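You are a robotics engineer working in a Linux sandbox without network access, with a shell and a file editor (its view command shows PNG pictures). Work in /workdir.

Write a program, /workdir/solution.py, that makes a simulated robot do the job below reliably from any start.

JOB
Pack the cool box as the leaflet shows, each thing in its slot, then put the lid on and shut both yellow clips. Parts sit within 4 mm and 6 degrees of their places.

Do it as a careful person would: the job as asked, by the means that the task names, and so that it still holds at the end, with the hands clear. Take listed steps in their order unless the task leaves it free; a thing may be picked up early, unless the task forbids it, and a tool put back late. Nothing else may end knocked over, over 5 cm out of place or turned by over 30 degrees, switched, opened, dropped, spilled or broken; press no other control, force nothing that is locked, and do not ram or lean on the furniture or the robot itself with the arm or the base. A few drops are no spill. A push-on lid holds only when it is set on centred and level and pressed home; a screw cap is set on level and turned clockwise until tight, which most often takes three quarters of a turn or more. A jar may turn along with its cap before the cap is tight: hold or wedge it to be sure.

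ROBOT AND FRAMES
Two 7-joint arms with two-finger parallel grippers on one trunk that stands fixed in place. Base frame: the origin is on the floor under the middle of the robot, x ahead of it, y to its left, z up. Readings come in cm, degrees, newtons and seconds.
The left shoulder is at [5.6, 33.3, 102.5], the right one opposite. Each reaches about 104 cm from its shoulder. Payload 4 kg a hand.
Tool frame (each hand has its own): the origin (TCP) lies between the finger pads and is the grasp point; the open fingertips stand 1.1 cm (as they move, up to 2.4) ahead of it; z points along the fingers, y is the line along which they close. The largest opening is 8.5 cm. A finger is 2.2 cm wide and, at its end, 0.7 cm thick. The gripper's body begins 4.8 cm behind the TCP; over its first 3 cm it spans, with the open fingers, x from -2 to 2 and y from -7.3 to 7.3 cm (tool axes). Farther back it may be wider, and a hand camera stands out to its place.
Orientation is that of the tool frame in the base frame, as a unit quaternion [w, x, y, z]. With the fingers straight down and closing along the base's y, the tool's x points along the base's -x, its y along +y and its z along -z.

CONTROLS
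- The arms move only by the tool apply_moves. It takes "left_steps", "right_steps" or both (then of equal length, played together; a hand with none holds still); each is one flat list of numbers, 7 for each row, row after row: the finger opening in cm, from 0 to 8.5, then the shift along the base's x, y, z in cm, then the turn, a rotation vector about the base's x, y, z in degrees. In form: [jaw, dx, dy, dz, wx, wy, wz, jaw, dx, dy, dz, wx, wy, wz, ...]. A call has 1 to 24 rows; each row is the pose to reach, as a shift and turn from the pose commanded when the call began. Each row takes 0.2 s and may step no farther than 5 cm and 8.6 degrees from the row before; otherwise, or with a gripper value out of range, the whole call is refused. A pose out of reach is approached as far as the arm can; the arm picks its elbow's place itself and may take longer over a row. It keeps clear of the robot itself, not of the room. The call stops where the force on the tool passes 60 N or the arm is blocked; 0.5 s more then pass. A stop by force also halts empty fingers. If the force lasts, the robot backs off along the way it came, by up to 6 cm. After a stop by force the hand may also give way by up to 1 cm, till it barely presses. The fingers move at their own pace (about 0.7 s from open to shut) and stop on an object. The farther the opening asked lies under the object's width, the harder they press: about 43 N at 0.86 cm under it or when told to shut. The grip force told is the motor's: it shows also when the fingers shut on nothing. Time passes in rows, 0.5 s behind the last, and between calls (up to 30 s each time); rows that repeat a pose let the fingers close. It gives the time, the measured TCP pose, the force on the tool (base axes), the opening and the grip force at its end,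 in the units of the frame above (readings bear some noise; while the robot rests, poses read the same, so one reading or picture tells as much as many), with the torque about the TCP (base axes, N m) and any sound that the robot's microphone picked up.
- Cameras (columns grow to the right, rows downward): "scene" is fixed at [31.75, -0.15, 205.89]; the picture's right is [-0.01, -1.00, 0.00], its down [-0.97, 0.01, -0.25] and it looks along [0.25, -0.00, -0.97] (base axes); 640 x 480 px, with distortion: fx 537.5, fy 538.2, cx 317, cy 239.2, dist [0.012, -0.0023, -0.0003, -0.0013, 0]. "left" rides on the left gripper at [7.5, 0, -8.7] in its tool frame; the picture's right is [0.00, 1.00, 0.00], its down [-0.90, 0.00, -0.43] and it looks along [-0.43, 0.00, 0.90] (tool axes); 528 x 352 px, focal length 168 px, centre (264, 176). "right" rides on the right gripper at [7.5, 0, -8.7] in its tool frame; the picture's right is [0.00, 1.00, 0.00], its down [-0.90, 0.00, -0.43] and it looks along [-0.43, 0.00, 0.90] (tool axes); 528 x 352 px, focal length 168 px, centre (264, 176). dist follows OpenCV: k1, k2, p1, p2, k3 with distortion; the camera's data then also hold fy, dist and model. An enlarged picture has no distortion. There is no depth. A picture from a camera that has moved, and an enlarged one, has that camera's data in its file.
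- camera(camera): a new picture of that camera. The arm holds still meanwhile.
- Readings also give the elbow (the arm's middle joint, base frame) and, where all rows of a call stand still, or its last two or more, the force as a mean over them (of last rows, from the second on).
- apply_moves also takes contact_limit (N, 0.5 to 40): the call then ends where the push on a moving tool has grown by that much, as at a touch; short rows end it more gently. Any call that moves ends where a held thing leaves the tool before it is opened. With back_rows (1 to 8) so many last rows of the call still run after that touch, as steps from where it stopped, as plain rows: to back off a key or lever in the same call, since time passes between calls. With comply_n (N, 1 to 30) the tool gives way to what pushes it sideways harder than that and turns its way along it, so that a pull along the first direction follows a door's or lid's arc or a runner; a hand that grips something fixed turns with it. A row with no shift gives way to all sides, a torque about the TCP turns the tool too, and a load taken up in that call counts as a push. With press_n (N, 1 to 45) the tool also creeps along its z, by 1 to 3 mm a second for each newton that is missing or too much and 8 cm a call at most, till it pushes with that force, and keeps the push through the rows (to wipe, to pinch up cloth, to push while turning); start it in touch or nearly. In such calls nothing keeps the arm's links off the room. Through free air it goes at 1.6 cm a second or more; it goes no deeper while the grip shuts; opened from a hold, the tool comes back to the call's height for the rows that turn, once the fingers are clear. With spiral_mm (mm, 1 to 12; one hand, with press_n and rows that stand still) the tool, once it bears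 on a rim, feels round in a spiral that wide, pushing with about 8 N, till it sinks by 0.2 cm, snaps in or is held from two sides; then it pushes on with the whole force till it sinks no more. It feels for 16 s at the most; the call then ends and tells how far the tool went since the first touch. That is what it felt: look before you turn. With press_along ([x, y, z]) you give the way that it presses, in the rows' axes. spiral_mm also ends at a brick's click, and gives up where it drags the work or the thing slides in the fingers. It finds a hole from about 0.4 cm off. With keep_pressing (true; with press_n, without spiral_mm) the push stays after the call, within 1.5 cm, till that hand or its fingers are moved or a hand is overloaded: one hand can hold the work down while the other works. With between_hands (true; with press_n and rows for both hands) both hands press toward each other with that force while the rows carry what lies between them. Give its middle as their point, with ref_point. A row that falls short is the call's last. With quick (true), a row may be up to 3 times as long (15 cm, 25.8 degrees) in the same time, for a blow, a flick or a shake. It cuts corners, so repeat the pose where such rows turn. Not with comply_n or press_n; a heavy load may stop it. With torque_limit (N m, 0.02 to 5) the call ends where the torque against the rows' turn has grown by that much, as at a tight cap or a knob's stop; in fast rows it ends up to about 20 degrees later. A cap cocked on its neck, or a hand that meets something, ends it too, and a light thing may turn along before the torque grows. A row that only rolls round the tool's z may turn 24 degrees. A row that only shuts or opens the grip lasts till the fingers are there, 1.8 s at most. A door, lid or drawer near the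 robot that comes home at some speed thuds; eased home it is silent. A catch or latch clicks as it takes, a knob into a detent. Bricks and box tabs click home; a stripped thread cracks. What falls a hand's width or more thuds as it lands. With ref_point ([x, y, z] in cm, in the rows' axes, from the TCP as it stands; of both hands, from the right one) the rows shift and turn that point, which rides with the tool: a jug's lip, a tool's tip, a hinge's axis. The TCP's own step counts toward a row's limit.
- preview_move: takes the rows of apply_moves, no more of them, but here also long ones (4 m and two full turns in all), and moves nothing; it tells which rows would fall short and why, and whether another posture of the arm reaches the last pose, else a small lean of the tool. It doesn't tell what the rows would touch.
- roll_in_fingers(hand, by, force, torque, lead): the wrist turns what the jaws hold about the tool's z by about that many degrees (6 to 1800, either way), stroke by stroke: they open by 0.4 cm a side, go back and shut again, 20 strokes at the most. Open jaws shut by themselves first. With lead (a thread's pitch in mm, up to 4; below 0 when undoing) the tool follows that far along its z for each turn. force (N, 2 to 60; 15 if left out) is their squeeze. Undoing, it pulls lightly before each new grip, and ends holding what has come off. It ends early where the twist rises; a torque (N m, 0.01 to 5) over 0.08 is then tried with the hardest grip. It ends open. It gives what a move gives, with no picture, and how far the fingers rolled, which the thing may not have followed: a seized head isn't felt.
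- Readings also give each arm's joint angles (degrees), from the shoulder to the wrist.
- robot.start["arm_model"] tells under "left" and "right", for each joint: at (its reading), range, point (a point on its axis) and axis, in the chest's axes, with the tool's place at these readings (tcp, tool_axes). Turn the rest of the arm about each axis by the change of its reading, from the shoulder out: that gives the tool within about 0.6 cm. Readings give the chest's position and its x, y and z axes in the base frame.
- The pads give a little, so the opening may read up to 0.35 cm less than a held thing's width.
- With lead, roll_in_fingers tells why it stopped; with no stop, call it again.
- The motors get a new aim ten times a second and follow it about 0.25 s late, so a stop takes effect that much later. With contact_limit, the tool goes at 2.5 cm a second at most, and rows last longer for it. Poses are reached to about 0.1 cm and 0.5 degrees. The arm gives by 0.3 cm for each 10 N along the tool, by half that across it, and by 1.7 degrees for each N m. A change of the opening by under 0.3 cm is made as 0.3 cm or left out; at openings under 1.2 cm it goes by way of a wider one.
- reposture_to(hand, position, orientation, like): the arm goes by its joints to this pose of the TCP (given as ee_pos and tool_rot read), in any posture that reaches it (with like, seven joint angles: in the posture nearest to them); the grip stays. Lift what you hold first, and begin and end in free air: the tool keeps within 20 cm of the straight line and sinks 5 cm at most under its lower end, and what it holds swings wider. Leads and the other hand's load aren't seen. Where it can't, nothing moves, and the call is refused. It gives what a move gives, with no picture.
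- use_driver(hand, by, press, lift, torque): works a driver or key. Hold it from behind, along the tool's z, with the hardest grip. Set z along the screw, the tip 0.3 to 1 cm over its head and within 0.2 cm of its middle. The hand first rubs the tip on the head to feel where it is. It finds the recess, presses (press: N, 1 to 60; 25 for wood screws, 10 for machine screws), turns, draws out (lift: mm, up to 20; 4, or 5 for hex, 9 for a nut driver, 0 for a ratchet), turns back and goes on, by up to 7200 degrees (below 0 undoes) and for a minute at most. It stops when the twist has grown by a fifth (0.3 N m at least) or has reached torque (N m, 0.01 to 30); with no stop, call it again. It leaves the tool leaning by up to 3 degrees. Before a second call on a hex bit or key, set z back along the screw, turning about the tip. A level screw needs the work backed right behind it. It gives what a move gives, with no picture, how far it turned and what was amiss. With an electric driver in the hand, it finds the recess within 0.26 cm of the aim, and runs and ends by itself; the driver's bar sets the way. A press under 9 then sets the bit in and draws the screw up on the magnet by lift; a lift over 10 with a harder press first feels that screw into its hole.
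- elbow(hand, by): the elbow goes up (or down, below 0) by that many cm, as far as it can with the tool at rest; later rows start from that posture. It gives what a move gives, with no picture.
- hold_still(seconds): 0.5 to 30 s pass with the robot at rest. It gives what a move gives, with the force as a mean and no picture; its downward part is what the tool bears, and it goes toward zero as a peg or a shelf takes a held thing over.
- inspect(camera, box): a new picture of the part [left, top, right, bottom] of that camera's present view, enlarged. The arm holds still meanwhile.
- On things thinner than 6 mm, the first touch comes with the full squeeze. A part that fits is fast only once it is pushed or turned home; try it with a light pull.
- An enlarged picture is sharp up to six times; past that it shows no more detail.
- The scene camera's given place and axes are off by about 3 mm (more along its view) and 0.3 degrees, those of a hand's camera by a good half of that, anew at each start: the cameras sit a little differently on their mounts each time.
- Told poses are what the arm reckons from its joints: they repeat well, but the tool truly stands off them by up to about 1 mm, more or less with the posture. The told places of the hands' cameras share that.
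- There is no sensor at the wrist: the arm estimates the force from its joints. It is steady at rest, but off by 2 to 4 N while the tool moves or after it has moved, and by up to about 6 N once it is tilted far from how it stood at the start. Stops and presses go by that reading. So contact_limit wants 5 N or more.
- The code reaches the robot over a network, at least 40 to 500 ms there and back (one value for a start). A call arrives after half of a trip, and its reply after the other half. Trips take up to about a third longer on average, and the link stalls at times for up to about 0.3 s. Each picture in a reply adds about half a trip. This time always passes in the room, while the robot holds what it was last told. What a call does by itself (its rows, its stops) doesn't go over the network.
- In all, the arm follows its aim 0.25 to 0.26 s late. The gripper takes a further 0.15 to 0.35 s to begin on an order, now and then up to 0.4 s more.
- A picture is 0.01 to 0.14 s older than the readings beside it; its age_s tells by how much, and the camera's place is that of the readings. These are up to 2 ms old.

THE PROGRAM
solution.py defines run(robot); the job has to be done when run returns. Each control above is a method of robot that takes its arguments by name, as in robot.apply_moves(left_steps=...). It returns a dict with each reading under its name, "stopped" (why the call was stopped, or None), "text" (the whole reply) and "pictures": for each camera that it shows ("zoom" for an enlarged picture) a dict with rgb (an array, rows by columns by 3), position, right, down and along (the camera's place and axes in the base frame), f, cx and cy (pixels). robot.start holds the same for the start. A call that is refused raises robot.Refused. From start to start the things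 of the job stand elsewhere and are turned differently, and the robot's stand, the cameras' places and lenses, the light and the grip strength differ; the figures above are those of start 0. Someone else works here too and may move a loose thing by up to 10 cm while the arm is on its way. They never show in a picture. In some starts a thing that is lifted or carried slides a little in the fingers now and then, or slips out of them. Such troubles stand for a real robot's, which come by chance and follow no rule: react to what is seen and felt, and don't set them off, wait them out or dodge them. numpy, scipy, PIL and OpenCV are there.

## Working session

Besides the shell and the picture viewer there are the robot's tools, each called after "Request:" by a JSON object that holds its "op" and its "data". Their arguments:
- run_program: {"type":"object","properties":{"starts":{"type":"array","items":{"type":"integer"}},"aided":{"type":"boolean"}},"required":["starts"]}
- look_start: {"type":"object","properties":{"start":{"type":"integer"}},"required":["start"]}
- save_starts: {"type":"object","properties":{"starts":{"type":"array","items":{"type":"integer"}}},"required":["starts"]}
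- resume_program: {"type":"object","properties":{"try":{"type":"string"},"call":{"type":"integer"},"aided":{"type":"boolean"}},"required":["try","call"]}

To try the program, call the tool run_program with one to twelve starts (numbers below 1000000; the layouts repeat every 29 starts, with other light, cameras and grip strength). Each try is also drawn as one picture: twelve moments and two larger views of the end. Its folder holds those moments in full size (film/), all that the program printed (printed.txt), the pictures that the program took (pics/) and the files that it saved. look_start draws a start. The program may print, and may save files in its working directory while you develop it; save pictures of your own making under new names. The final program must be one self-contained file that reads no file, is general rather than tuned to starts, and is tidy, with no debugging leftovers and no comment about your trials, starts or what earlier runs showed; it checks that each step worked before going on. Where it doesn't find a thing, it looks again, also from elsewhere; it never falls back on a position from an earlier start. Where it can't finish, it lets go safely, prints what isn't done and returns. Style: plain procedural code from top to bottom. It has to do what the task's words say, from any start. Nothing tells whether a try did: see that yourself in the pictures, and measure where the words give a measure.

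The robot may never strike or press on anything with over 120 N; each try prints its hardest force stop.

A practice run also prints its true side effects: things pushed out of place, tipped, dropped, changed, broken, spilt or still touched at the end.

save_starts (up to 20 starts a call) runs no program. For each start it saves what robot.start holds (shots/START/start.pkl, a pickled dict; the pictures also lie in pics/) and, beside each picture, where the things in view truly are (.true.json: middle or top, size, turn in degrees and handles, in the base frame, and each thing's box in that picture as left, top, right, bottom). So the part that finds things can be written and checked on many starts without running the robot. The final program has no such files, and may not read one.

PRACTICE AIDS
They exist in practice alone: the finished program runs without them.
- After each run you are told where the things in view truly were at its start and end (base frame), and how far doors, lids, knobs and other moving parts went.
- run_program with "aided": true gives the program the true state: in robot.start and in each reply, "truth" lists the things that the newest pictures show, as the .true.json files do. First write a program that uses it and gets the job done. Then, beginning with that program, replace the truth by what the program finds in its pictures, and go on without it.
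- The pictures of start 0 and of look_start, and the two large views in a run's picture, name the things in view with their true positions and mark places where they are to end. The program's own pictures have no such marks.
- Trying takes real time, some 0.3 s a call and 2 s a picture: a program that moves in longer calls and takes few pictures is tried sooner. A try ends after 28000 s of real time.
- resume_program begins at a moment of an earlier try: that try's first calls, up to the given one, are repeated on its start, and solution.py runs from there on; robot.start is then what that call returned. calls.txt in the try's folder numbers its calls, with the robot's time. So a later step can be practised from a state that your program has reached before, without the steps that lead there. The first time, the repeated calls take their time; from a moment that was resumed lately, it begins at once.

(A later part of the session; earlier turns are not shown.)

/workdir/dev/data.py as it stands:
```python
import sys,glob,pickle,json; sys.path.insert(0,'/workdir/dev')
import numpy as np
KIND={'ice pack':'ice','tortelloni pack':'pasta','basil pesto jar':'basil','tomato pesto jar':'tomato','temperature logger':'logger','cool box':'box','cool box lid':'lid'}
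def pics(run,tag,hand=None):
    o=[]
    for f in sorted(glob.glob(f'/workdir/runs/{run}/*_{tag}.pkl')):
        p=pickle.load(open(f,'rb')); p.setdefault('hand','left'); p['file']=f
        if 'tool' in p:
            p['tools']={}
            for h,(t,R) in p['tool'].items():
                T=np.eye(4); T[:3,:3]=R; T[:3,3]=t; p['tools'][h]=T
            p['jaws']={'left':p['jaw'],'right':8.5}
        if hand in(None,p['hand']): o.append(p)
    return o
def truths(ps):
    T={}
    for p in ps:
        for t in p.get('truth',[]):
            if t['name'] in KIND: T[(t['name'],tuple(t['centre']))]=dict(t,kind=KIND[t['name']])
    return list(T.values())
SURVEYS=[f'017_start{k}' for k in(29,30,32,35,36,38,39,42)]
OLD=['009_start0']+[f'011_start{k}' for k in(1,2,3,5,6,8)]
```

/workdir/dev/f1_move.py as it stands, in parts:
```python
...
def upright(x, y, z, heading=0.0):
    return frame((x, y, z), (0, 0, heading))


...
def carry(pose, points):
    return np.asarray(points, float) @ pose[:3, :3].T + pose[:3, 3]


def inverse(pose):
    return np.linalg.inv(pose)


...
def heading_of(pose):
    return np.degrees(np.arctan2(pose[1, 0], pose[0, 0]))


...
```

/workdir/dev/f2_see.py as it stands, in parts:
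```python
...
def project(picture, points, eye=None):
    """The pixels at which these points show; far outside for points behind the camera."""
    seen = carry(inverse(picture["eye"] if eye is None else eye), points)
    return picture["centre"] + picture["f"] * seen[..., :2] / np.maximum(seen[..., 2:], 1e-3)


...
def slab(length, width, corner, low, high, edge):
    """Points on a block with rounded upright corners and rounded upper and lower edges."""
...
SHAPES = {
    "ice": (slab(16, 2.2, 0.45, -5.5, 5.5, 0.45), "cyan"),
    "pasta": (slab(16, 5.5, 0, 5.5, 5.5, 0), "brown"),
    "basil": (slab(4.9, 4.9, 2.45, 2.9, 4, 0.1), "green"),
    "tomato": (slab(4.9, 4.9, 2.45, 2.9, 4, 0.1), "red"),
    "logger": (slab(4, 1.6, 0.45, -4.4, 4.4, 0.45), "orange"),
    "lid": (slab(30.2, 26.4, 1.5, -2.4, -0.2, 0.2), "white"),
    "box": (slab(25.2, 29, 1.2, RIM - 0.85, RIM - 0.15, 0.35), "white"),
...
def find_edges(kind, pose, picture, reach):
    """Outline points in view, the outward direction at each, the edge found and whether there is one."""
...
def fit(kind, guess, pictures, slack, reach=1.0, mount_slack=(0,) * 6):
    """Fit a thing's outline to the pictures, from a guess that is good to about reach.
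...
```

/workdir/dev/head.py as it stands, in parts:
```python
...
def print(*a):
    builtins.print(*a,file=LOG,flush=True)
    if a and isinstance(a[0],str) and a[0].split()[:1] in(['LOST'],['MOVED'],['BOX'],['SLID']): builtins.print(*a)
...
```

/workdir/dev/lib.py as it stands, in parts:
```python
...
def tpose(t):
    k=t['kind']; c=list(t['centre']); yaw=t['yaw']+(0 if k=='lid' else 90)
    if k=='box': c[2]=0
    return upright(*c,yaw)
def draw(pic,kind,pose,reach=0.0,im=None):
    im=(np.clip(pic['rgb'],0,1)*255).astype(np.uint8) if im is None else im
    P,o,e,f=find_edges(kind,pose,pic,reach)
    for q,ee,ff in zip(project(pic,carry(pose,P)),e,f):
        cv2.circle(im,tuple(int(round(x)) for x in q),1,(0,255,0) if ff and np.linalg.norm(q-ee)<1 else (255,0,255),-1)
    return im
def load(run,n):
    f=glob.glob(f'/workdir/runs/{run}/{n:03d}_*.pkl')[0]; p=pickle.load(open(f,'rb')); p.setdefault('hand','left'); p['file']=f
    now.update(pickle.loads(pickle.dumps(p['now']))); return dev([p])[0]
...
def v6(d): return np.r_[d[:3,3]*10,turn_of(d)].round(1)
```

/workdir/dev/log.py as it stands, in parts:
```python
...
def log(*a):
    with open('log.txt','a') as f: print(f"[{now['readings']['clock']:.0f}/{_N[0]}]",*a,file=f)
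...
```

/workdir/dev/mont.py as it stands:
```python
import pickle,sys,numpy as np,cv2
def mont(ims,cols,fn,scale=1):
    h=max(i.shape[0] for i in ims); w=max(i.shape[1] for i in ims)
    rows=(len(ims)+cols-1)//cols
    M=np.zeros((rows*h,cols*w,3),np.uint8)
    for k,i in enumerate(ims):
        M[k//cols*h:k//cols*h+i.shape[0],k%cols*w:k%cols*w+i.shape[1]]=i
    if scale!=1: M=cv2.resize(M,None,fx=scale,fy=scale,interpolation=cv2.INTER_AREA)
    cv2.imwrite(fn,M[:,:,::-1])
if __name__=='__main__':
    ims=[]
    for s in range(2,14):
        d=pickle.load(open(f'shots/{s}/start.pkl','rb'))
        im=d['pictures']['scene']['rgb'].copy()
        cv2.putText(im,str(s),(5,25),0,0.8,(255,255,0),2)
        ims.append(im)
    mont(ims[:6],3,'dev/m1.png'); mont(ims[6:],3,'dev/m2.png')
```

```bash
cd /workdir/dev; cat > t_lid.py <<'E'
from lib import *
import re,os
RUNS=[f'020_start{k}' for k in(0,1,2,6,8,12)]
D=[]
for r in RUNS:
    fs=sorted(glob.glob(f'/workdir/runs/{r}/*.pkl'))
    last=max(i for i,f in enumerate(fs) if f.endswith('_cal.pkl'))
    for f in fs[last:]:
        n=int(os.path.basename(f)[:3]); tag=os.path.basename(f)[4:-4]
        if tag not in('survey','hover','around','grip','lidover','lidon'): continue
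        p=load(r,n); t=[t for t in truths([p['src']]) if t['kind']=='lid']
        if not t or t[0]['tilt']>0.5: continue
        X=tpose(t[0]); 
        if tag in('lidon','lidover'): X=upright(*X[:3,3],heading_of(X)%180)
        else: X=upright(*X[:3,3],(heading_of(X)+90)%180-90)
        D.append((r,tag,p,X))
pickle.dump([(r,tag,{k:v for k,v in p.items() if k!='src'},X) for r,tag,p,X in D],open('/tmp/lid.pkl','wb'))
E
python t_lid.py; cat > t_lid2.py <<'E'
from lib import *
D=pickle.load(open('/tmp/lid.pkl','rb'))
def ev(shape):
    SHAPES['lid']=(shape,'white'); R={}
    for r,tag,p,X in D:
        if tag=='lidon' and len([1 for x in R.get(tag,[]) if x[-1]==int(r[9:])])>=2: continue
        H,s,_=fit('lid',X,[p],(1,1,1,0,0,3),0.8); R.setdefault(tag,[]).append([*v6(inverse(X)@H)[:3],s,int(r[9:])])
    for tag,v in R.items():
        v=np.array(v)[:,:4]; print('  ',tag,len(v),np.mean(v,0),np.std(v,0))
for a in eval(sys.argv[1]): print(a); ev(slab(*a))
E
python t_lid2.py "[(30.2,26.4,1.5,-2.4,-0.2,0.2),(30.2,26.4,1.5,-2.4,-0.5,0.2),(30.2,26.4,1.5,-2.4,-0.2,0.7),(30.2,26.4,1.5,-2.4,-0.4,0.5)]"
```

```text
(30.2, 26.4, 1.5, -2.4, -0.2, 0.2)
   survey 6 [-0.93  0.1  -1.88  1.  ] [1.42 1.89 0.88 0.  ]
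   hover 6 [ 0.2  -0.22 -2.77  0.99] [1.33 1.73 0.5  0.01]
   around 6 [ 0.33 -0.25 -3.38  1.  ] [1.26 1.53 0.38 0.  ]
   grip 6 [ 0.4  -0.08 -3.38  1.  ] [1.27 1.62 0.33 0.  ]
   lidover 5 [ 0.16 -1.22 -3.16  0.96] [1.57 1.14 0.67 0.01]
   lidon 5 [-1.8  -0.88 -3.18  0.94] [1.02 0.4  0.13 0.06]
(30.2, 26.4, 1.5, -2.4, -0.5, 0.2)
   survey 6 [-0.93  0.1   1.12  1.  ] [1.42 1.89 0.88 0.  ]
   hover 6 [ 0.22 -0.22  0.23  0.99] [1.32 1.73 0.5  0.01]
   around 6 [ 0.33 -0.25 -0.38  1.  ] [1.22 1.53 0.38 0.  ]
   grip 6 [ 0.37 -0.08 -0.38  1.  ] [1.27 1.62 0.33 0.  ]
   lidover 5 [ 0.12 -1.22 -0.16  0.96] [1.56 1.14 0.67 0.01]
   lidon 5 [-1.8  -0.88 -0.18  0.94] [1.02 0.4  0.13 0.06]
(30.2, 26.4, 1.5, -2.4, -0.2, 0.7)
   survey 6 [-1.    0.15  2.33  1.  ] [1.4  1.84 0.86 0.  ]
   hover 6 [ 0.08 -0.2   1.12  0.99] [1.37 1.71 0.48 0.01]
   around 6 [ 0.1  -0.25 -0.27  1.  ] [1.24 1.55 0.39 0.  ]
   grip 6 [ 0.12 -0.1  -0.27  1.  ] [1.29 1.59 0.31 0.  ]
   lidover 5 [-0.1  -1.24 -0.06  0.95] [1.53 1.1  0.72 0.02]
   lidon 5 [-1.8  -0.76  0.62  0.94] [1.02 0.42 0.13 0.06]
(30.2, 26.4, 1.5, -2.4, -0.4, 0.5)
   survey 6 [-1.    0.13  2.65  1.  ] [1.4  1.87 0.86 0.  ]
   hover 6 [ 0.12 -0.2   1.57  0.99] [1.36 1.71 0.53 0.01]
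   around 6 [ 0.18 -0.25  0.48  1.  ] [1.25 1.55 0.37 0.  ]
   grip 6 [ 0.22 -0.07  0.48  1.  ] [1.29 1.61 0.32 0.  ]
   lidover 5 [-0.04 -1.22  0.7   0.96] [1.59 1.14 0.71 0.01]
   lidon 5 [-1.8  -0.8   1.1   0.94] [1.02 0.41 0.11 0.06]
```

```bash
cd /workdir/dev; cat > s1.py <<'E'
from lib import *
D=pickle.load(open('/tmp/lid.pkl','rb'))
ims=[]
for r,tag,p,X in D:
    if r=='020_start8' and len(ims)<6: ims.append(cv2.resize(draw(p,'lid',X),(792,528)))
mont(ims,2,'m1.png')
E
python s1.py
```

```text
(no output)
```

View /workdir/dev/m1.png

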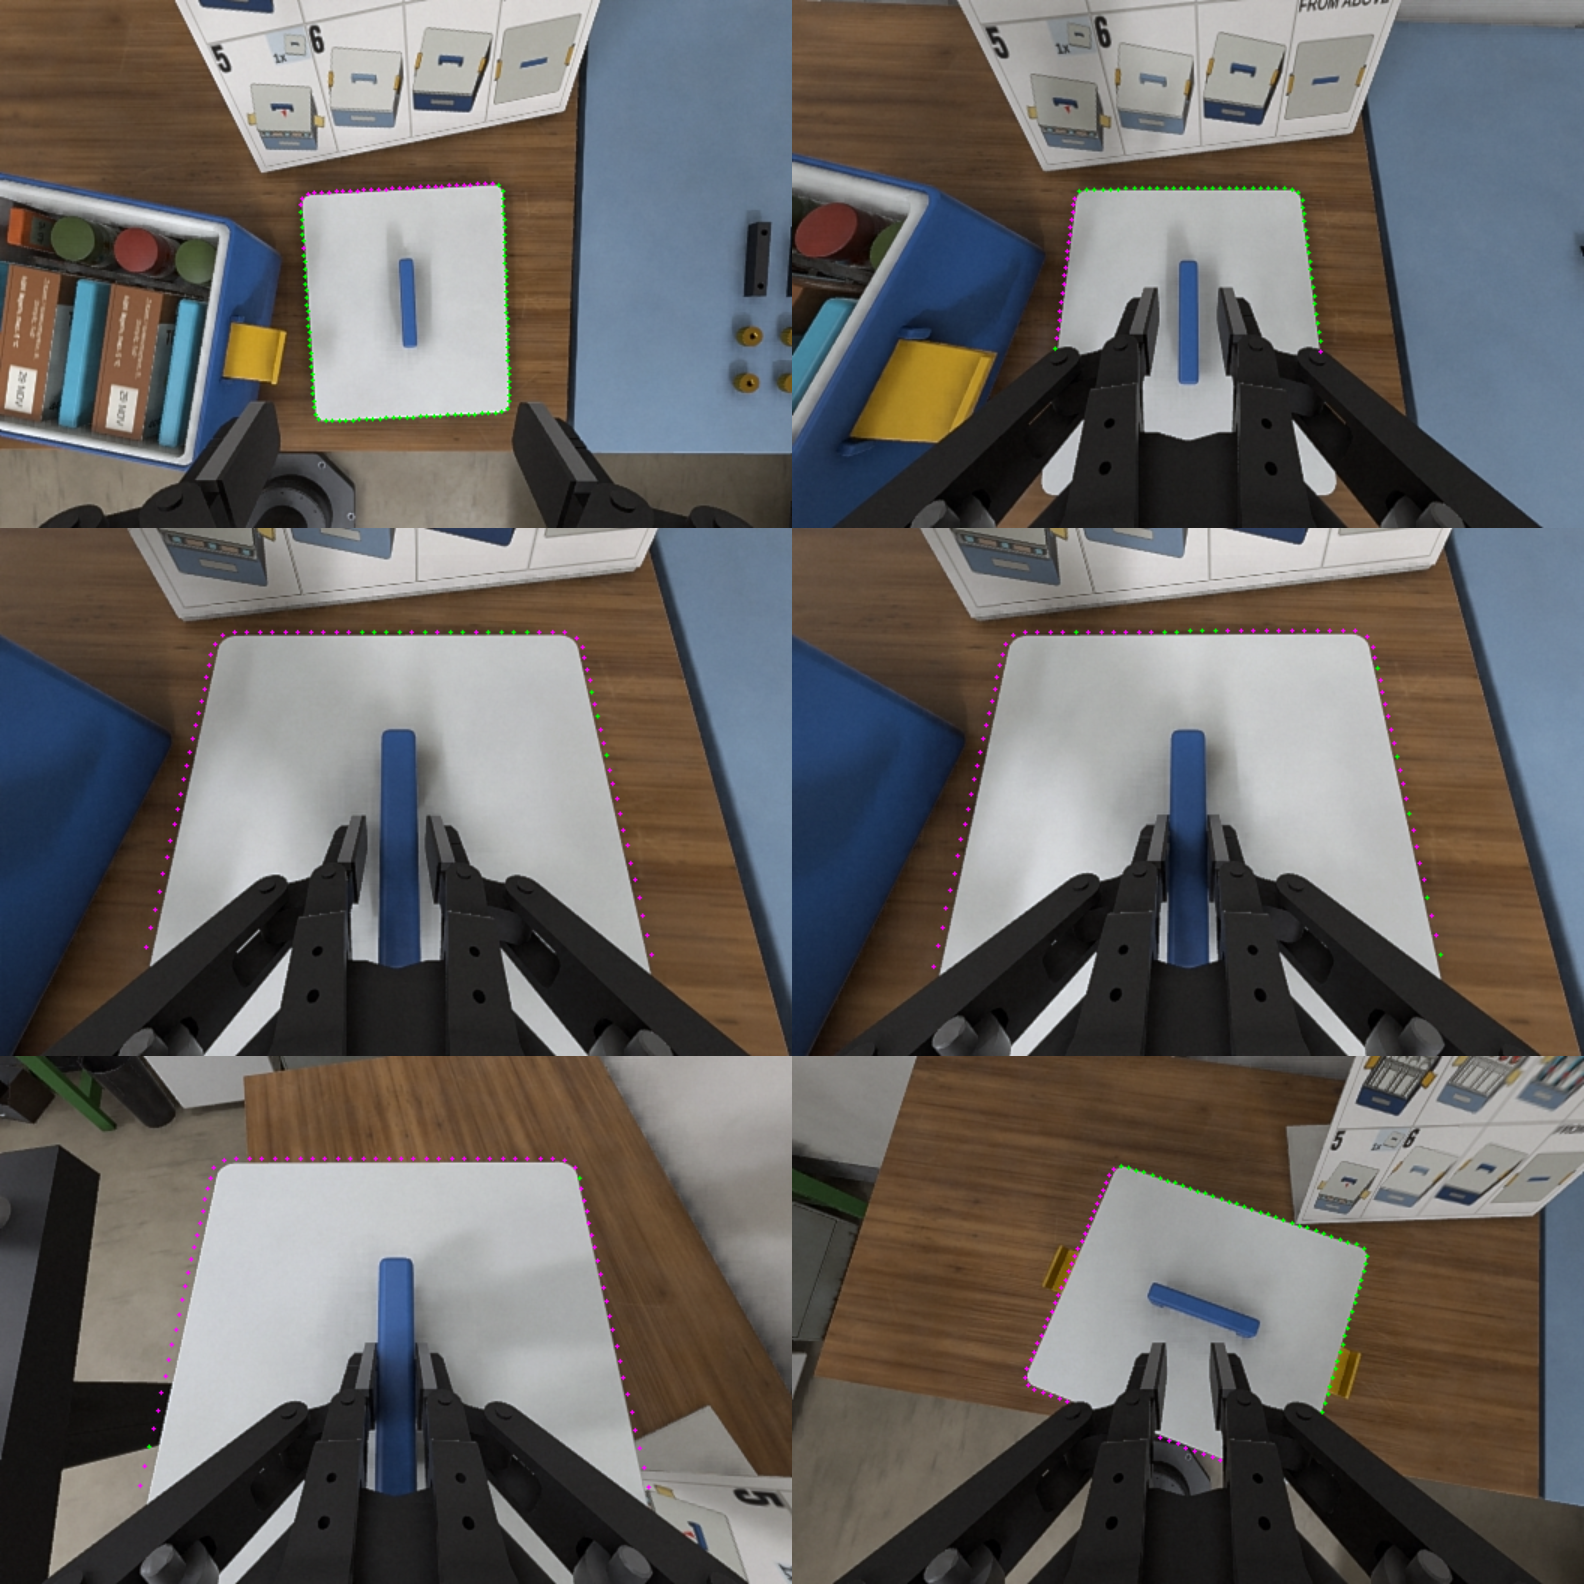

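```bash
cd /workdir/dev; sed -i 's/slab(30.2, 26.4, 1.5, -2.4, -0.2, 0.2)/slab(30.2, 26.4, 1.5, -2.4, -0.52, 0.2)/' f2_see.py; cat > t_pa.py <<'E'
from lib import *
import re,os
RUNS=[f'020_start{k}' for k in(0,1,2,6,8,12)]
D=[]
for r in RUNS:
    fs=sorted(glob.glob(f'/workdir/runs/{r}/*.pkl'))
    for i,f in enumerate(fs):
        if not f.endswith('_hover.pkl'): continue
        p=pickle.load(open(f,'rb'))
        if not (6.5<p['jaws']['left']<7.1 and p['hand']=='left' and p['tools']['left'][2,3]>90): continue
        T=p['tools']['left']; t=min(truths([p]),key=lambda t:np.linalg.norm(np.array(t['centre'][:2])-T[:2,3]))
        if t['kind']!='pasta': continue
        S={}
        for g in fs[i:i+5]:
            tag=os.path.basename(g)[4:-4]
            q=load(r,int(os.path.basename(g)[:3])); tt=[t for t in truths([q['src']]) if t['kind']=='pasta']
            T=q['src']['tools']['left']
            tt=min(tt,key=lambda t:np.linalg.norm(np.array(t['centre'][:2])-T[:2,3])) if tt else None
            S[tag]=({k:v for k,v in q.items() if k!='src'},tt,T,q['src']['now'])
        D.append((r,S))
pickle.dump(D,open('/tmp/pa.pkl','wb'))
ims=[]
for r,S in D:
    print(r,list(S),[ (S[k][1]['centre'],S[k][1]['yaw']) for k in ('hover',)], round(heading_of(S['hover'][2])))
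for r,S in D[::3][:5]:
    for k in('hover','around','grip'):
        ims.append(cv2.resize((np.clip(S[k][0]['rgb'],0,1)*255).astype(np.uint8),(528,352)))
mont(ims,3,'m1.png')
E
python t_pa.py; python tab.py 020 pasta
```

```text
020_start0 ['hover', 'around', 'grip', 'entry', 'low'] [([78.1, 37.2, 79.5], -93.0)] -4
020_start0 ['hover', 'around', 'grip', 'entry', 'low'] [([75.3, 28.6, 79.5], -92.0)] -2
020_start1 ['hover', 'around', 'grip', 'entry', 'low'] [([75.4, 38.5, 79.5], -89.0)] 1
020_start1 ['hover', 'around', 'grip', 'entry', 'low'] [([78.1, 28.2, 79.5], -84.0)] 6
020_start2 ['hover', 'around', 'grip', 'entry', 'low'] [([81.5, 29.3, 79.5], -87.0)] 3
020_start2 ['hover', 'around', 'grip', 'entry', 'low'] [([75.4, 38.0, 79.5], -85.0)] 5
020_start6 ['hover', 'around', 'grip', 'entry', 'low'] [([76.4, 37.6, 79.5], -83.0)] 7
020_start6 ['hover', 'around', 'grip', 'entry', 'low'] [([74.3, 28.7, 79.5], -93.0)] -3
020_start6 ['hover', 'around', 'grip', 'entry', 'low'] [([75.7, 28.7, 79.5], 86.0)] -3
020_start8 ['hover', 'around', 'grip', 'entry', 'low'] [([74.5, 28.6, 79.5], -92.0)] -2
020_start8 ['hover', 'around', 'grip', 'entry', 'low'] [([86.7, 37.2, 79.5], -80.0)] 10
020_start12 ['hover', 'around', 'grip', 'entry', 'low'] [([76.7, 28.3, 79.5], -91.0)] -1
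020_start12 ['hover', 'around', 'grip', 'entry', 'low'] [([74.2, 37.9, 79.5], -86.0)] 4
020_start12 ['hover', 'around', 'grip', 'entry', 'low'] [([74.6, 37.9, 79.5], 94.0)] 4
020_start12 ['hover', 'around', 'grip', 'entry', 'low'] [([74.5, 37.7, 79.5], 94.0)] 4
020_start12 ['hover', 'around', 'grip', 'entry', 'low'] [([74.3, 37.6, 79.5], 94.0)] 5
pas   0 ar0.6 [-3.1 -3.9] gr0.7 w5.21 F12 [ 3.2 -5.4 -0.7  0. ] sl [ 1.5 -1.8 -0.4] [ 1.3 -0.9  0.2] t89 bx1.0 net [-2.4 -1.1  0.8] n 1 seat 0.9 [ 3.   0.1 -4.3]
pas   0 ar0.5 [-3.3 -2.1] gr0.7 w5.21 F13 [ 3.2 -4.3 -0.5  0.1] sl [ 1.   0.4  1.2] [ 0.9 -0.3  1.5] t90 bx1.0 net [-2.6 -0.8  0.4] n 2 seat 0.9 [ 2.3 -0.1 -3.3]
pas   1 ar0.6 [-2.3 -1.3] gr0.8 w5.14 F15 [ 0.9 -1.1  0.6  0.3] sl [ 1.3 -2.3  0.2] [ 1.3 -0.7 -0.9] t90 bx1.0 net [-3.  -1.2  0.8] n 1 seat 0.9 [ 4.5  1.3  2.1]
pas   1 ar0.5 [-2.3 -1.6] gr0.8 w5.14 F16 [ 0.1 -1.6  1.3  0.1] sl [ 1.2 -2.   0.3] [ 1.5 -1.1 -1.5] t90 bx1.0 net [-1.6 -1.   0.3] n 1 seat 1.0 [ 3.3 -0.7 -2.4]
pas  12 ar0.6 [-0.6 -0.9] gr0.9 w5.20 F12 [ 2.9 -4.4 -1.   0. ] sl [ 0.5 -0.2  0.7] [ 0.8 -0.2  1.1] t90 bx1.0 net [-2.7  1.4  0.7] n 9 seat 1.0 [ 0.5  0.2  1.5]
pas  12 ar0.6 [-1.5 -0.9] gr0.8 w5.24 F12 [ 4.2 -6.6  1.  -0.5] sl [-0.6  1.4 -0.7] [ 0.6  0.4 -1.4] t90 bx1.0 net [-3.4  0.8  0.8] n 26 seat 0.0 [ 0. -0.  0.]
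pas  12 ar0.6 [-1.1 -1.1] gr0.8 w5.20 F12 [ 4.2 -6.1  0.1 -0.3] sl [-1.1  2.   0.1] [ 0.8  0.7 -1. ] t90 bx1.0 net [-4.4  0.5  0.9] n 26 seat 0.0 [ 0.   0.2  0.1]
pas  12 ar0.6 [-0.8 -0.8] gr0.9 w5.24 F12 [ 3.1 -5.  -0.8 -0.4] sl [ 1.8 -1.  -0. ] [ 3.  -2.4 -0.8] t90 bx1.0 net [-4.   0.5  1.6] n 26 seat 0.0 [ 0.  0.  0.]
pas  12 ar0.6 [-0.9 -0.5] gr0.9 w5.20 F12 [ 3.7 -5.9  0.9 -0.3] sl [-1.1  1.7 -0.5] [-0.3  2.   0. ] t89 bx1.0 net [-4.   1.   1.1] n 9 seat 1.0 [ 3.  -0.9 -3.1]
pas   2 ar0.7 [ 1.3  0.2] gr0.8 w5.15 F15 [ 2.8 -3.4 -0.6  0.3] sl [-0.3 -1.1 -0.1] [-0.1 -0.1 -0.7] t90 bx1.0 net [-1.3  1.   0.5] n 1 seat 1.0 [ 0.3  0.   0.6]
pas   2 ar0.6 [-0.2 -0.6] gr0.9 w5.20 F14 [ 3.  -5.7  0.7 -0.6] sl [ 0.6  0.8 -0.9] [ 1.6  0.  -1. ] t91 bx1.0 net [-3.8  0.   1. ] n 8 seat 1.0 [-0.1 -0.5 -0.2]
pas   6 ar0.6 [ 0.2 -0.6] gr0.8 w5.25 F11 [ 2.9 -4.5 -0.4 -0.4] sl [ 0.7 -1.7  0.5] [ 1.1 -1.3 -0. ] t90 bx1.0 net [-2.4  0.5  0.8] n 8 seat 1.0 [ 0.6  0.1  0.3]
pas   6 ar0.7 [ 0.5 -0.1] gr0.9 w5.25 F9 [ 2.9 -4.3 -0.6  0.1] sl [ 1.6 -0.6  0.4] [ 2.1 -1.   0.9] t90 bx1.0 net [-2.9  0.7  0.8] n 26 seat 0.0 [ 0. -0.  0.]
pas   6 ar0.7 [ 0.3 -0.3] gr0.9 w5.25 F10 [ 2.8 -4.2 -0.7 -0. ] sl [ 0.3  0.1  0.6] [ 1.7 -0.5  1.1] t90 bx1.0 net [-3.4  1.  -0.1] n 1 seat 1.0 [ 3.1 -0.8 -3. ]
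pas   8 ar0.7 [-1.3  1.6] gr0.9 w5.16 F15 [ 2.3 -2.9 -0.8  0.4] sl [ 1.3 -2.   0.3] [ 1.8 -2.1 -0.1] t90 bx1.0 net [-2.1 -0.4  0.1] n 2 seat 1.0 [ 0.4  0.7  0.1]
pas   8 ar0.7 [-1.7  1. ] gr0.9 w5.16 F17 [ 2.4 -3.4 -0.1 -0. ] sl [ 1.7 -2.5 -0.6] [ 1.9 -1.1 -1.6] t90 bx1.0 net [-1.1  0.9  0.4] n 2 seat 1.0 [ 0.  -1.  -1.2]
```

View /workdir/dev/m1.png

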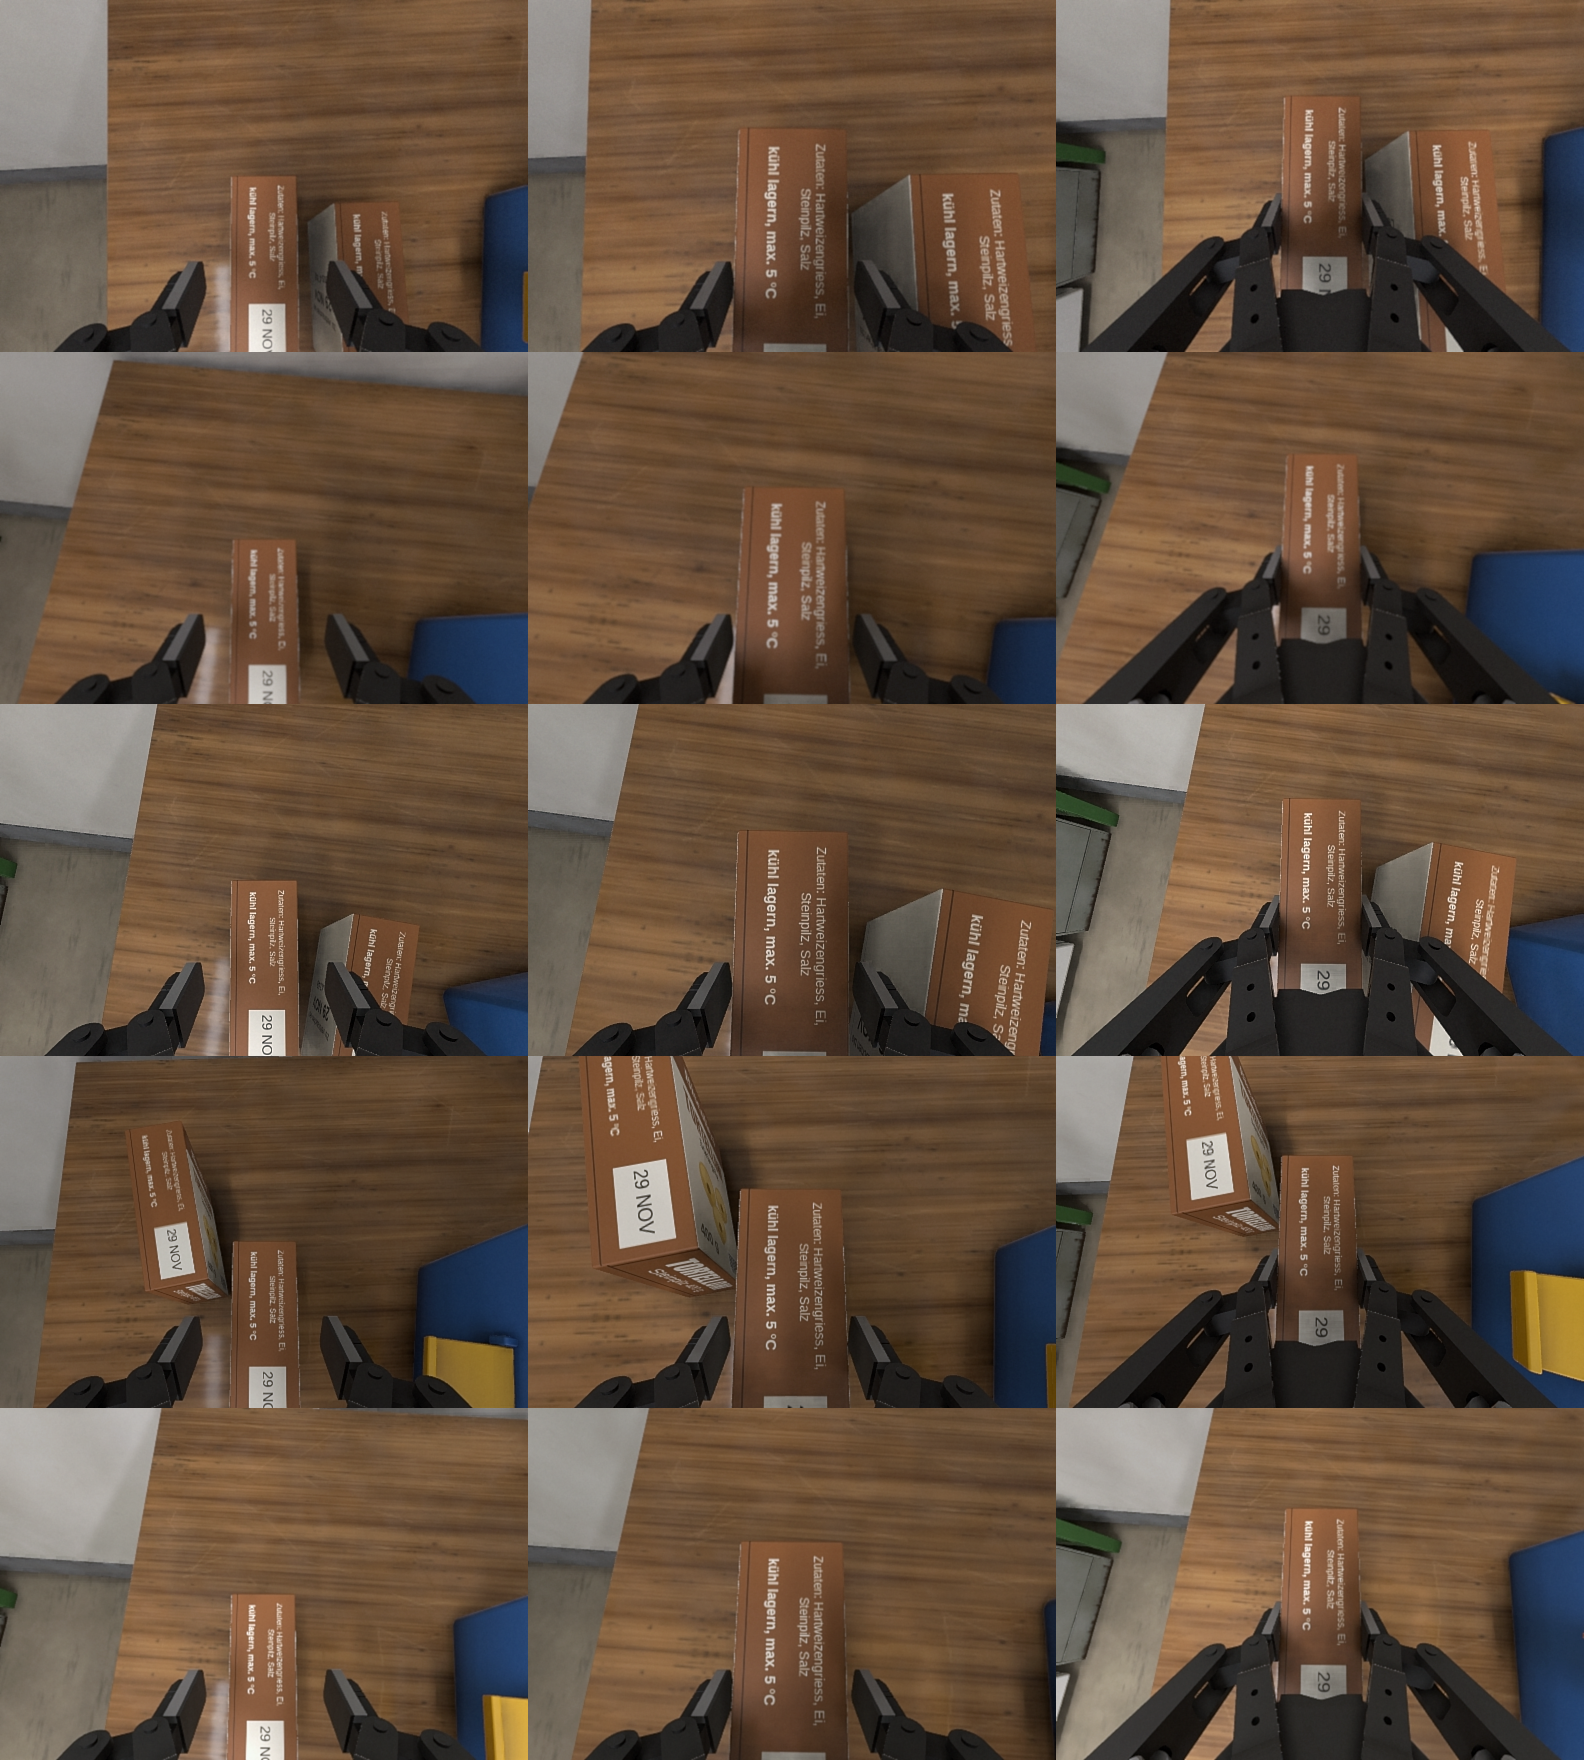

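```bash
cd /workdir/dev; cat > t_pa2.py <<'E'
from lib import *
D=pickle.load(open('/tmp/pa.pkl','rb'))
def ev(shape,zs):
    SHAPES['pasta']=(shape,'brown'); R={}
    for r,S in D:
        for tag in('hover','around'):
            p,t,T,nw=S[tag]; X=upright(*t['centre'],heading_of(S['around'][2]))
            H,s,_=fit('pasta',X,[p],(1,1,zs,0,0,5),0.6); R.setdefault(tag,[]).append([*v6(inverse(X)@H)[:3],s])
    for tag,v in R.items():
        v=np.array(v)[:,:4]; print('  ',tag,len(v),np.mean(v,0),np.std(v,0))
for a in eval(sys.argv[1]):
    for zs in(1,0): print(a,zs); ev(slab(*a),zs)
E
python t_pa2.py "[(16,5.5,0,5.5,5.5,0),(16,5.5,0,5.25,5.25,0),(15.8,5.3,0,5.5,5.5,0)]"; python tab.py 020 ice | cut -c1-175
```

```text
(16, 5.5, 0, 5.5, 5.5, 0) 1
   hover 16 [ 1.69 -0.73 -5.64  0.88] [1.54 1.03 2.4  0.05]
   around 16 [ 1.92 -0.27 -4.55  0.88] [1.21 1.11 0.7  0.04]
(16, 5.5, 0, 5.5, 5.5, 0) 0
   hover 16 [-0.54 -0.61  0.    0.88] [1.25 1.07 0.   0.05]
   around 16 [-1.02 -0.26  0.    0.6 ] [1.24 1.34 0.   0.06]
(16, 5.5, 0, 5.25, 5.25, 0) 1
   hover 16 [ 1.71 -0.76 -3.25  0.89] [1.45 1.   2.15 0.04]
   around 16 [ 2.01 -0.24 -2.19  0.88] [1.23 1.11 0.59 0.04]
(16, 5.5, 0, 5.25, 5.25, 0) 0
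   hover 16 [ 0.44 -0.77  0.    0.88] [1.27 1.   0.   0.06]
   around 16 [ 0.57 -0.25  0.    0.84] [1.3  1.21 0.   0.07]
(15.8, 5.3, 0, 5.5, 5.5, 0) 1
   hover 16 [ 0.26 -0.69  0.5   0.88] [1.44 0.94 2.04 0.05]
   around 16 [ 0.34 -0.28 -0.64  0.88] [1.25 1.09 0.52 0.05]
(15.8, 5.3, 0, 5.5, 5.5, 0) 0
   hover 16 [ 0.46 -0.63  0.    0.88] [1.26 1.02 0.   0.05]
   around 16 [-0.07 -0.31  0.    0.84] [1.29 1.12 0.   0.06]
ice   0 ar1.0 [-1.8 -2.9] gr0.9 w2.19 F43 [ 0.8 -1.2 -0.4  0.6] sl [ 0.7 -1.   0.3] [-0.3  0.3 -0.3] t0 bx1.0 net [-1.9 -2.6  0.1] n 1 seat 0.8 [-1.4  0.1  1.8]
ice   0 ar1.0 [-1.5 -3.4] gr0.8 w2.19 F43 [ 0.9 -1.4 -0.9 -0.1] sl [ 2.9 -2.5 -0.4] [-1.4 -0.   0.6] t0 bx1.0 net [-0.6 -1.2  0.3] n 1 seat 0.9 [-0.3  0.7  1. ]
ice   0 ar1.0 [ 0.2 -2.3] gr0.8 w2.19 F42 [ 0.4 -0.2  0.6 -0. ] sl [ 1.2 -1.7 -0.1] [-0.8 -0.   0.3] t0 bx1.0 net [ 0.3 -2.2  0.2] n 1 seat 0.5 [ 0.9  0.1 -3.3]
ice   1 ar0.9 [-0.1 -0.5] gr0.8 w2.20 F39 [ 0.4 -1.  -0.9 -0.1] sl [ 0.8 -1.3 -0.3] [-0.4  0.2 -0.1] t1 bx1.0 net [-0.7 -1.5 -0.3] n 1 seat 0.8 [-0.7  0.8  0.9]
ice   1 ar0.9 [-0.9 -0.7] gr0.7 w2.20 F39 [-0.2 -0.4 -0.6  0. ] sl [ 1.4 -3.3 -0.9] [ 1.4 -1.9 -0.7] t1 bx1.0 net [ 1.2 -1.  -3.2] n 1 seat 1.0 [ 1.6  0.6 -5.5]
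ice   1 ar1.0 [-0.9 -0.2] gr0.8 w2.20 F40 [-0.1  0.1 -0.5 -0.1] sl [-0.6  0.1  0.5] [ 0.9  0.1 -0.4] t0 bx1.0 net [-1.4  0.  -0. ] n 1 seat 0.6 [ 2.2  0.4 -0.9]
ice  12 ar1.0 [-0.5 -0. ] gr0.9 w2.20 F39 [-0.2  0.5 -0.5  0. ] sl [ 1.6 -3.5 -0.9] [ 1.4 -1.9 -0.8] t1 bx1.0 net [ 1.3  0.9 -3.8] n 1 seat 0.8 [-2.3  0.8  1.8]
ice  12 ar1.0 [-0.5 -0.3] gr0.8 w2.20 F39 [ 0.3 -1.2 -1.1 -0.1] sl [ 0.1 -2.1 -1.5] [-0.5 -0.  -0.2] t0 bx1.0 net [-0.1  0.8  0.2] n 1 seat 0.9 [-1.1  0.8 -1.1]
ice  12 ar0.9 [-0.4 -0.4] gr0.8 w2.20 F38 [ 0.1 -0.2 -0.9 -0.2] sl [ 0.5  0.1 -0.6] [ 0.2  0.1  0.5] t0 bx1.0 net [-0.5  0.2 -0.2] n 1 seat 0.7 [ 2.2 -0.1 -0.7]
ice   2 ar0.9 [ 1.1  0. ] gr0.9 w2.21 F41 [ 0.1 -0.3 -0.8  0.3] sl [ -0.4 -10.8  -1. ] [  0.6 -10.7  -1.9] t1 bx1.0 net [-1.   0.4  1. ] n 1 seat 0.8 [ 0.4  0.8 -1.8]
ice   2 ar1.0 [ 1.7  0.9] gr0.8 w2.21 F41 [-0.3  0.5 -0.2 -0.4] sl [ 2.1 -1.2 -0.5] [ 1.  -1.4  0.2] t1 bx1.0 net [-1.6  1.  -0.1] n 1 seat 0.7 [-0.2 -0.5  0.4]
ice   2 ar1.0 [ 1.2  0. ] gr0.8 w2.21 F41 [-0.  -0.2 -0.7  0.3] sl [ 1.6 -7.  -1.2] [-0.2 -3.3 -0.1] t0 bx1.0 net [-1.2  0.9  0.9] n 1 seat 0.8 [ 1.2 -0.6 -1.7]
ice   6 ar1.0 [ 1.6  0.1] gr0.9 w2.21 F25 [-0.5  0.1  0.4 -0.1] sl [ 1.8 -1.7 -0.8] [ 0.  -0.7 -0.6] t0 bx1.0 net [-1.9  0.2  1.1] n 1 seat 0.8 [ 1.6  0.6 -1.9]
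ice   6 ar1.0 [ 1.2 -0.3] gr0.9 w2.21 F25 [ 0.1 -0.9 -0.5  0.5] sl [ 1.9 -0.8 -1.2] [ 1.3 -1.8 -0.5] t0 bx1.0 net [-2.5 -0.3  0.7] n 1 seat 0.8 [ 0.3  1.   0.3]
ice   6 ar0.9 [ 1.1 -0.1] gr0.8 w2.21 F25 [ 0.3 -0.8 -0.4 -0. ] sl [ 0.6 -2.  -0.2] [-1.5  1.3  0.8] t0 bx1.0 net [-0.7 -0.6  0.3] n 1 seat 0.7 [-0.2  0.7 -1.3]
ice   8 ar1.0 [-0.3  1. ] gr0.9 w2.20 F41 [-0.6  1.3  0.1  0.1] sl [ 2.9 -3.9 -0.5] [ 1.5 -3.  -1.9] t1 bx1.0 net [ 1.3 -0.1 -3.4] n 1 seat 0.8 [-1.5  0.9  1.1]
ice   8 ar1.0 [-0.1  1.4] gr0.9 w2.20 F41 [-0.8  1.1  1.1 -0.1] sl [ 0.7 -2.6 -0.1] [ 1.7 -3.1 -0.7] t0 bx1.0 net [ 1.7 -0.9 -3.1] n 1 seat 0.9 [-0.9 -0.5 -2.1]
ice   8 ar1.0 [ 0.4  1.3] gr0.9 w2.20 F41 [-0.6  1.2  1.  -0.3] sl [-0.  -1.2  0.6] [-0.2  0.   0.4] t1 bx1.0 net [ 0.2 -0.6 -0.4] n 1 seat 0.9 [ 1.3 -0.5 -2.2]
```

```bash
cd /workdir/dev; cat > s1.py <<'E'
from lib import *
D=pickle.load(open('/tmp/pa.pkl','rb'))
ims=[]
for r,S in D[::3][:6]:
    p,t,T,nw=S['around']; X=upright(*t['centre'],heading_of(T))
    H,s,_=fit('pasta',X,[p],(1,1,0,0,0,5),0.6)
    im=(np.clip(p['rgb'],0,1)*255).astype(np.uint8); c=project(p,carry(H,[(8,0,5.5)]))[0].astype(int)
    x0,y0=c[0]-90,c[1]-30; im=cv2.resize(im[y0:y0+120,x0:x0+180],None,fx=4,fy=4,interpolation=cv2.INTER_CUBIC)
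    P,o,e,f=find_edges('pasta',H,p,0.1)
    for q,ee,ff in zip(project(p,carry(H,P)),e,f):
        cv2.circle(im,tuple(((q-(x0,y0)+.5)*4).astype(int).tolist()),2,(0,255,0),-1)
        if ff: cv2.circle(im,tuple(((ee-(x0,y0)+.5)*4).astype(int).tolist()),2,(255,0,255),-1)
    ims.append(im); print(p['rgb'].shape,p['f'])
mont(ims,2,'m1.png')
E
python s1.py
```

```text
(352, 528, 3) 224.3
(352, 528, 3) 224.3
(352, 528, 3) 224.3
(352, 528, 3) 224.3
(352, 528, 3) 224.3
(352, 528, 3) 224.3
```

View /workdir/dev/m1.png

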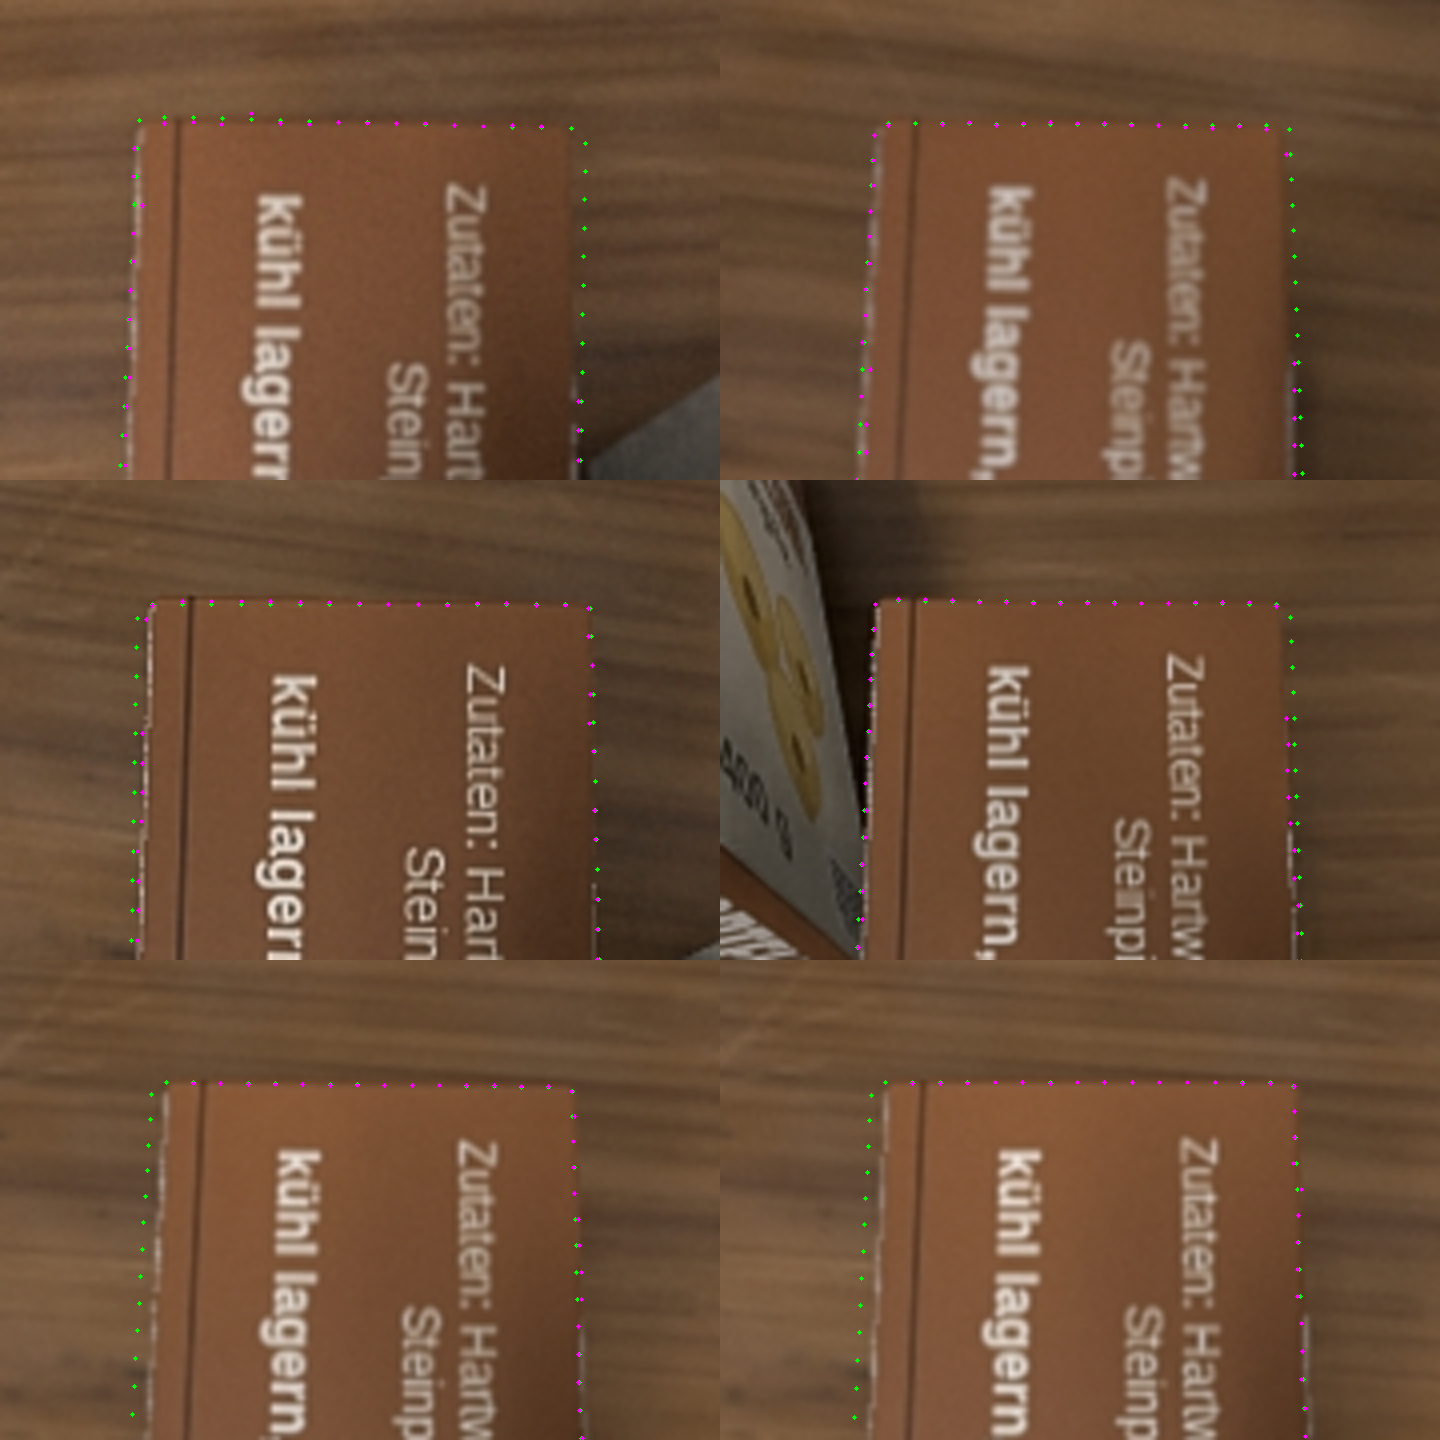

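```bash
cd /workdir/dev; sed -i 's/slab(16, 5.5, 0, 5.5, 5.5, 0)/slab(15.8, 5.3, 0, 5.5, 5.5, 0)/' f2_see.py; cat > tab2.py <<'E'
import sys,re,glob
import numpy as np
np.set_printoptions(precision=1,suppress=True,linewidth=200,sign=' ')
def nums(s): return [float(x) for x in re.findall(r'-?\d+\.?\d*',s)]
A=np.array
ALL={}
for f in sorted(glob.glob(f'/workdir/runs/{sys.argv[1]}_start*/log.txt')):
    cur=None; idx=0; out=[]
    for l in open(f):
        w=l.split()
        if w[1]=='DONE' and w[2]=='pack': idx+=1
        if w[1]=='grip' and 'err' not in l: cur={'k':w[2],'i':idx,'held':[],'box':[]}; out.append(cur)
        if cur is None: continue
        e=nums(l.split('err')[1]) if 'err' in l else None
        if w[1] in('hover','around','grip') and e and w[2]==cur['k']: cur[w[1]]=e
        if w[1]=='held' and e and w[2]==cur['k']: cur['held'].append(e)
        if w[1]=='follow' and e: cur['box'].append(e)
    seen=set()
    for c in out:
        if c['i'] in seen or len(c['held'])<2: continue
        seen.add(c['i']); ALL.setdefault(c['i'],[]).append([*c['around'][:2],*c['grip'][:2],*c['held'][0][:2],*c['held'][1][:2],*c['box'][0][:2],c['box'][0][3],*(A(c['held'][1][:2])-c['box'][0][:2])])
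print('slot around grip entry low box(u,v,yaw) net')
for i,v in ALL.items(): print(i,np.mean(v,0),np.std(v,0))
E
python tab2.py 020
```

```text
slot around grip entry low box(u,v,yaw) net
0 [ 0.7 -0.2  0.4 -0.3  0.5 -0.4  0.5 -0.4  1.  -1.   0.2 -0.5  0.5] [ 1.   1.4  1.1  1.3  1.3  1.2  1.3  1.3  1.6  1.   0.2  0.6  1.3]
1 [ 1.1 -0.3  1.1 -0.1  0.9 -0.4  1.  -0.7  1.  -0.7  0.2 -0.1  0. ] [ 1.2  1.2  1.1  1.5  1.1  1.3  1.4  1.6  1.4  1.1  0.3  0.4  1.5]
2 [ 1.3 -0.6  1.3 -0.2  1.2 -0.4  1.3 -0.6  1.1 -0.6  0.1  0.2 -0. ] [ 1.2  1.2  1.1  1.2  1.1  1.   1.3  1.3  1.7  1.   0.3  0.9  1. ]
3 [ 1.2  0.1  1.4 -0.2  1.4 -0.7  1.3 -0.9  0.7 -0.2  0.1  0.6 -0.7] [ 0.9  0.6  0.9  0.9  1.1  0.7  1.   0.8  1.5  1.   0.3  1.3  0.7]
4 [-0.  -0.4 -0.3 -0.6  0.4 -0.5  0.2 -0.7  0.6 -0.2  0.1 -0.5 -0.4] [ 1.1  1.2  1.3  1.3  1.6  1.4  1.4  1.4  1.4  1.1  0.3  1.3  1.2]
5 [-0.  -0.4 -0.  -0.1  0.5 -0.2  0.5 -0.6  0.8 -0.3  0.1 -0.3 -0.3] [ 1.1  1.5  1.2  1.5  1.5  1.3  0.8  1.1  1.5  1.   0.3  1.5  0.9]
6 [ 0.3 -0.3  0.1 -0.   0.1 -0.5  0.1 -0.6  0.6 -0.2  0.  -0.5 -0.4] [ 0.8  1.1  0.8  1.2  1.6  1.5  1.3  1.4  1.6  0.9  0.3  0.6  1. ]
7 [-1.  -0.8 -1.3 -0.1 -1.7 -0.  -1.8 -0.1  0.5 -0.2  0.1 -2.3  0. ] [ 1.5  1.7  1.5  1.3  1.6  0.9  1.5  1.1  1.2  0.9  0.2  0.5  1. ]
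8 [-1.4 -0.7 -1.6 -0.2 -2.2 -0.3 -1.8 -0.2  0.8 -0.3  0.1 -2.6  0.1] [ 1.3  1.   1.   1.1  1.2  1.2  1.2  1.3  1.7  1.   0.3  0.9  0.8]
```

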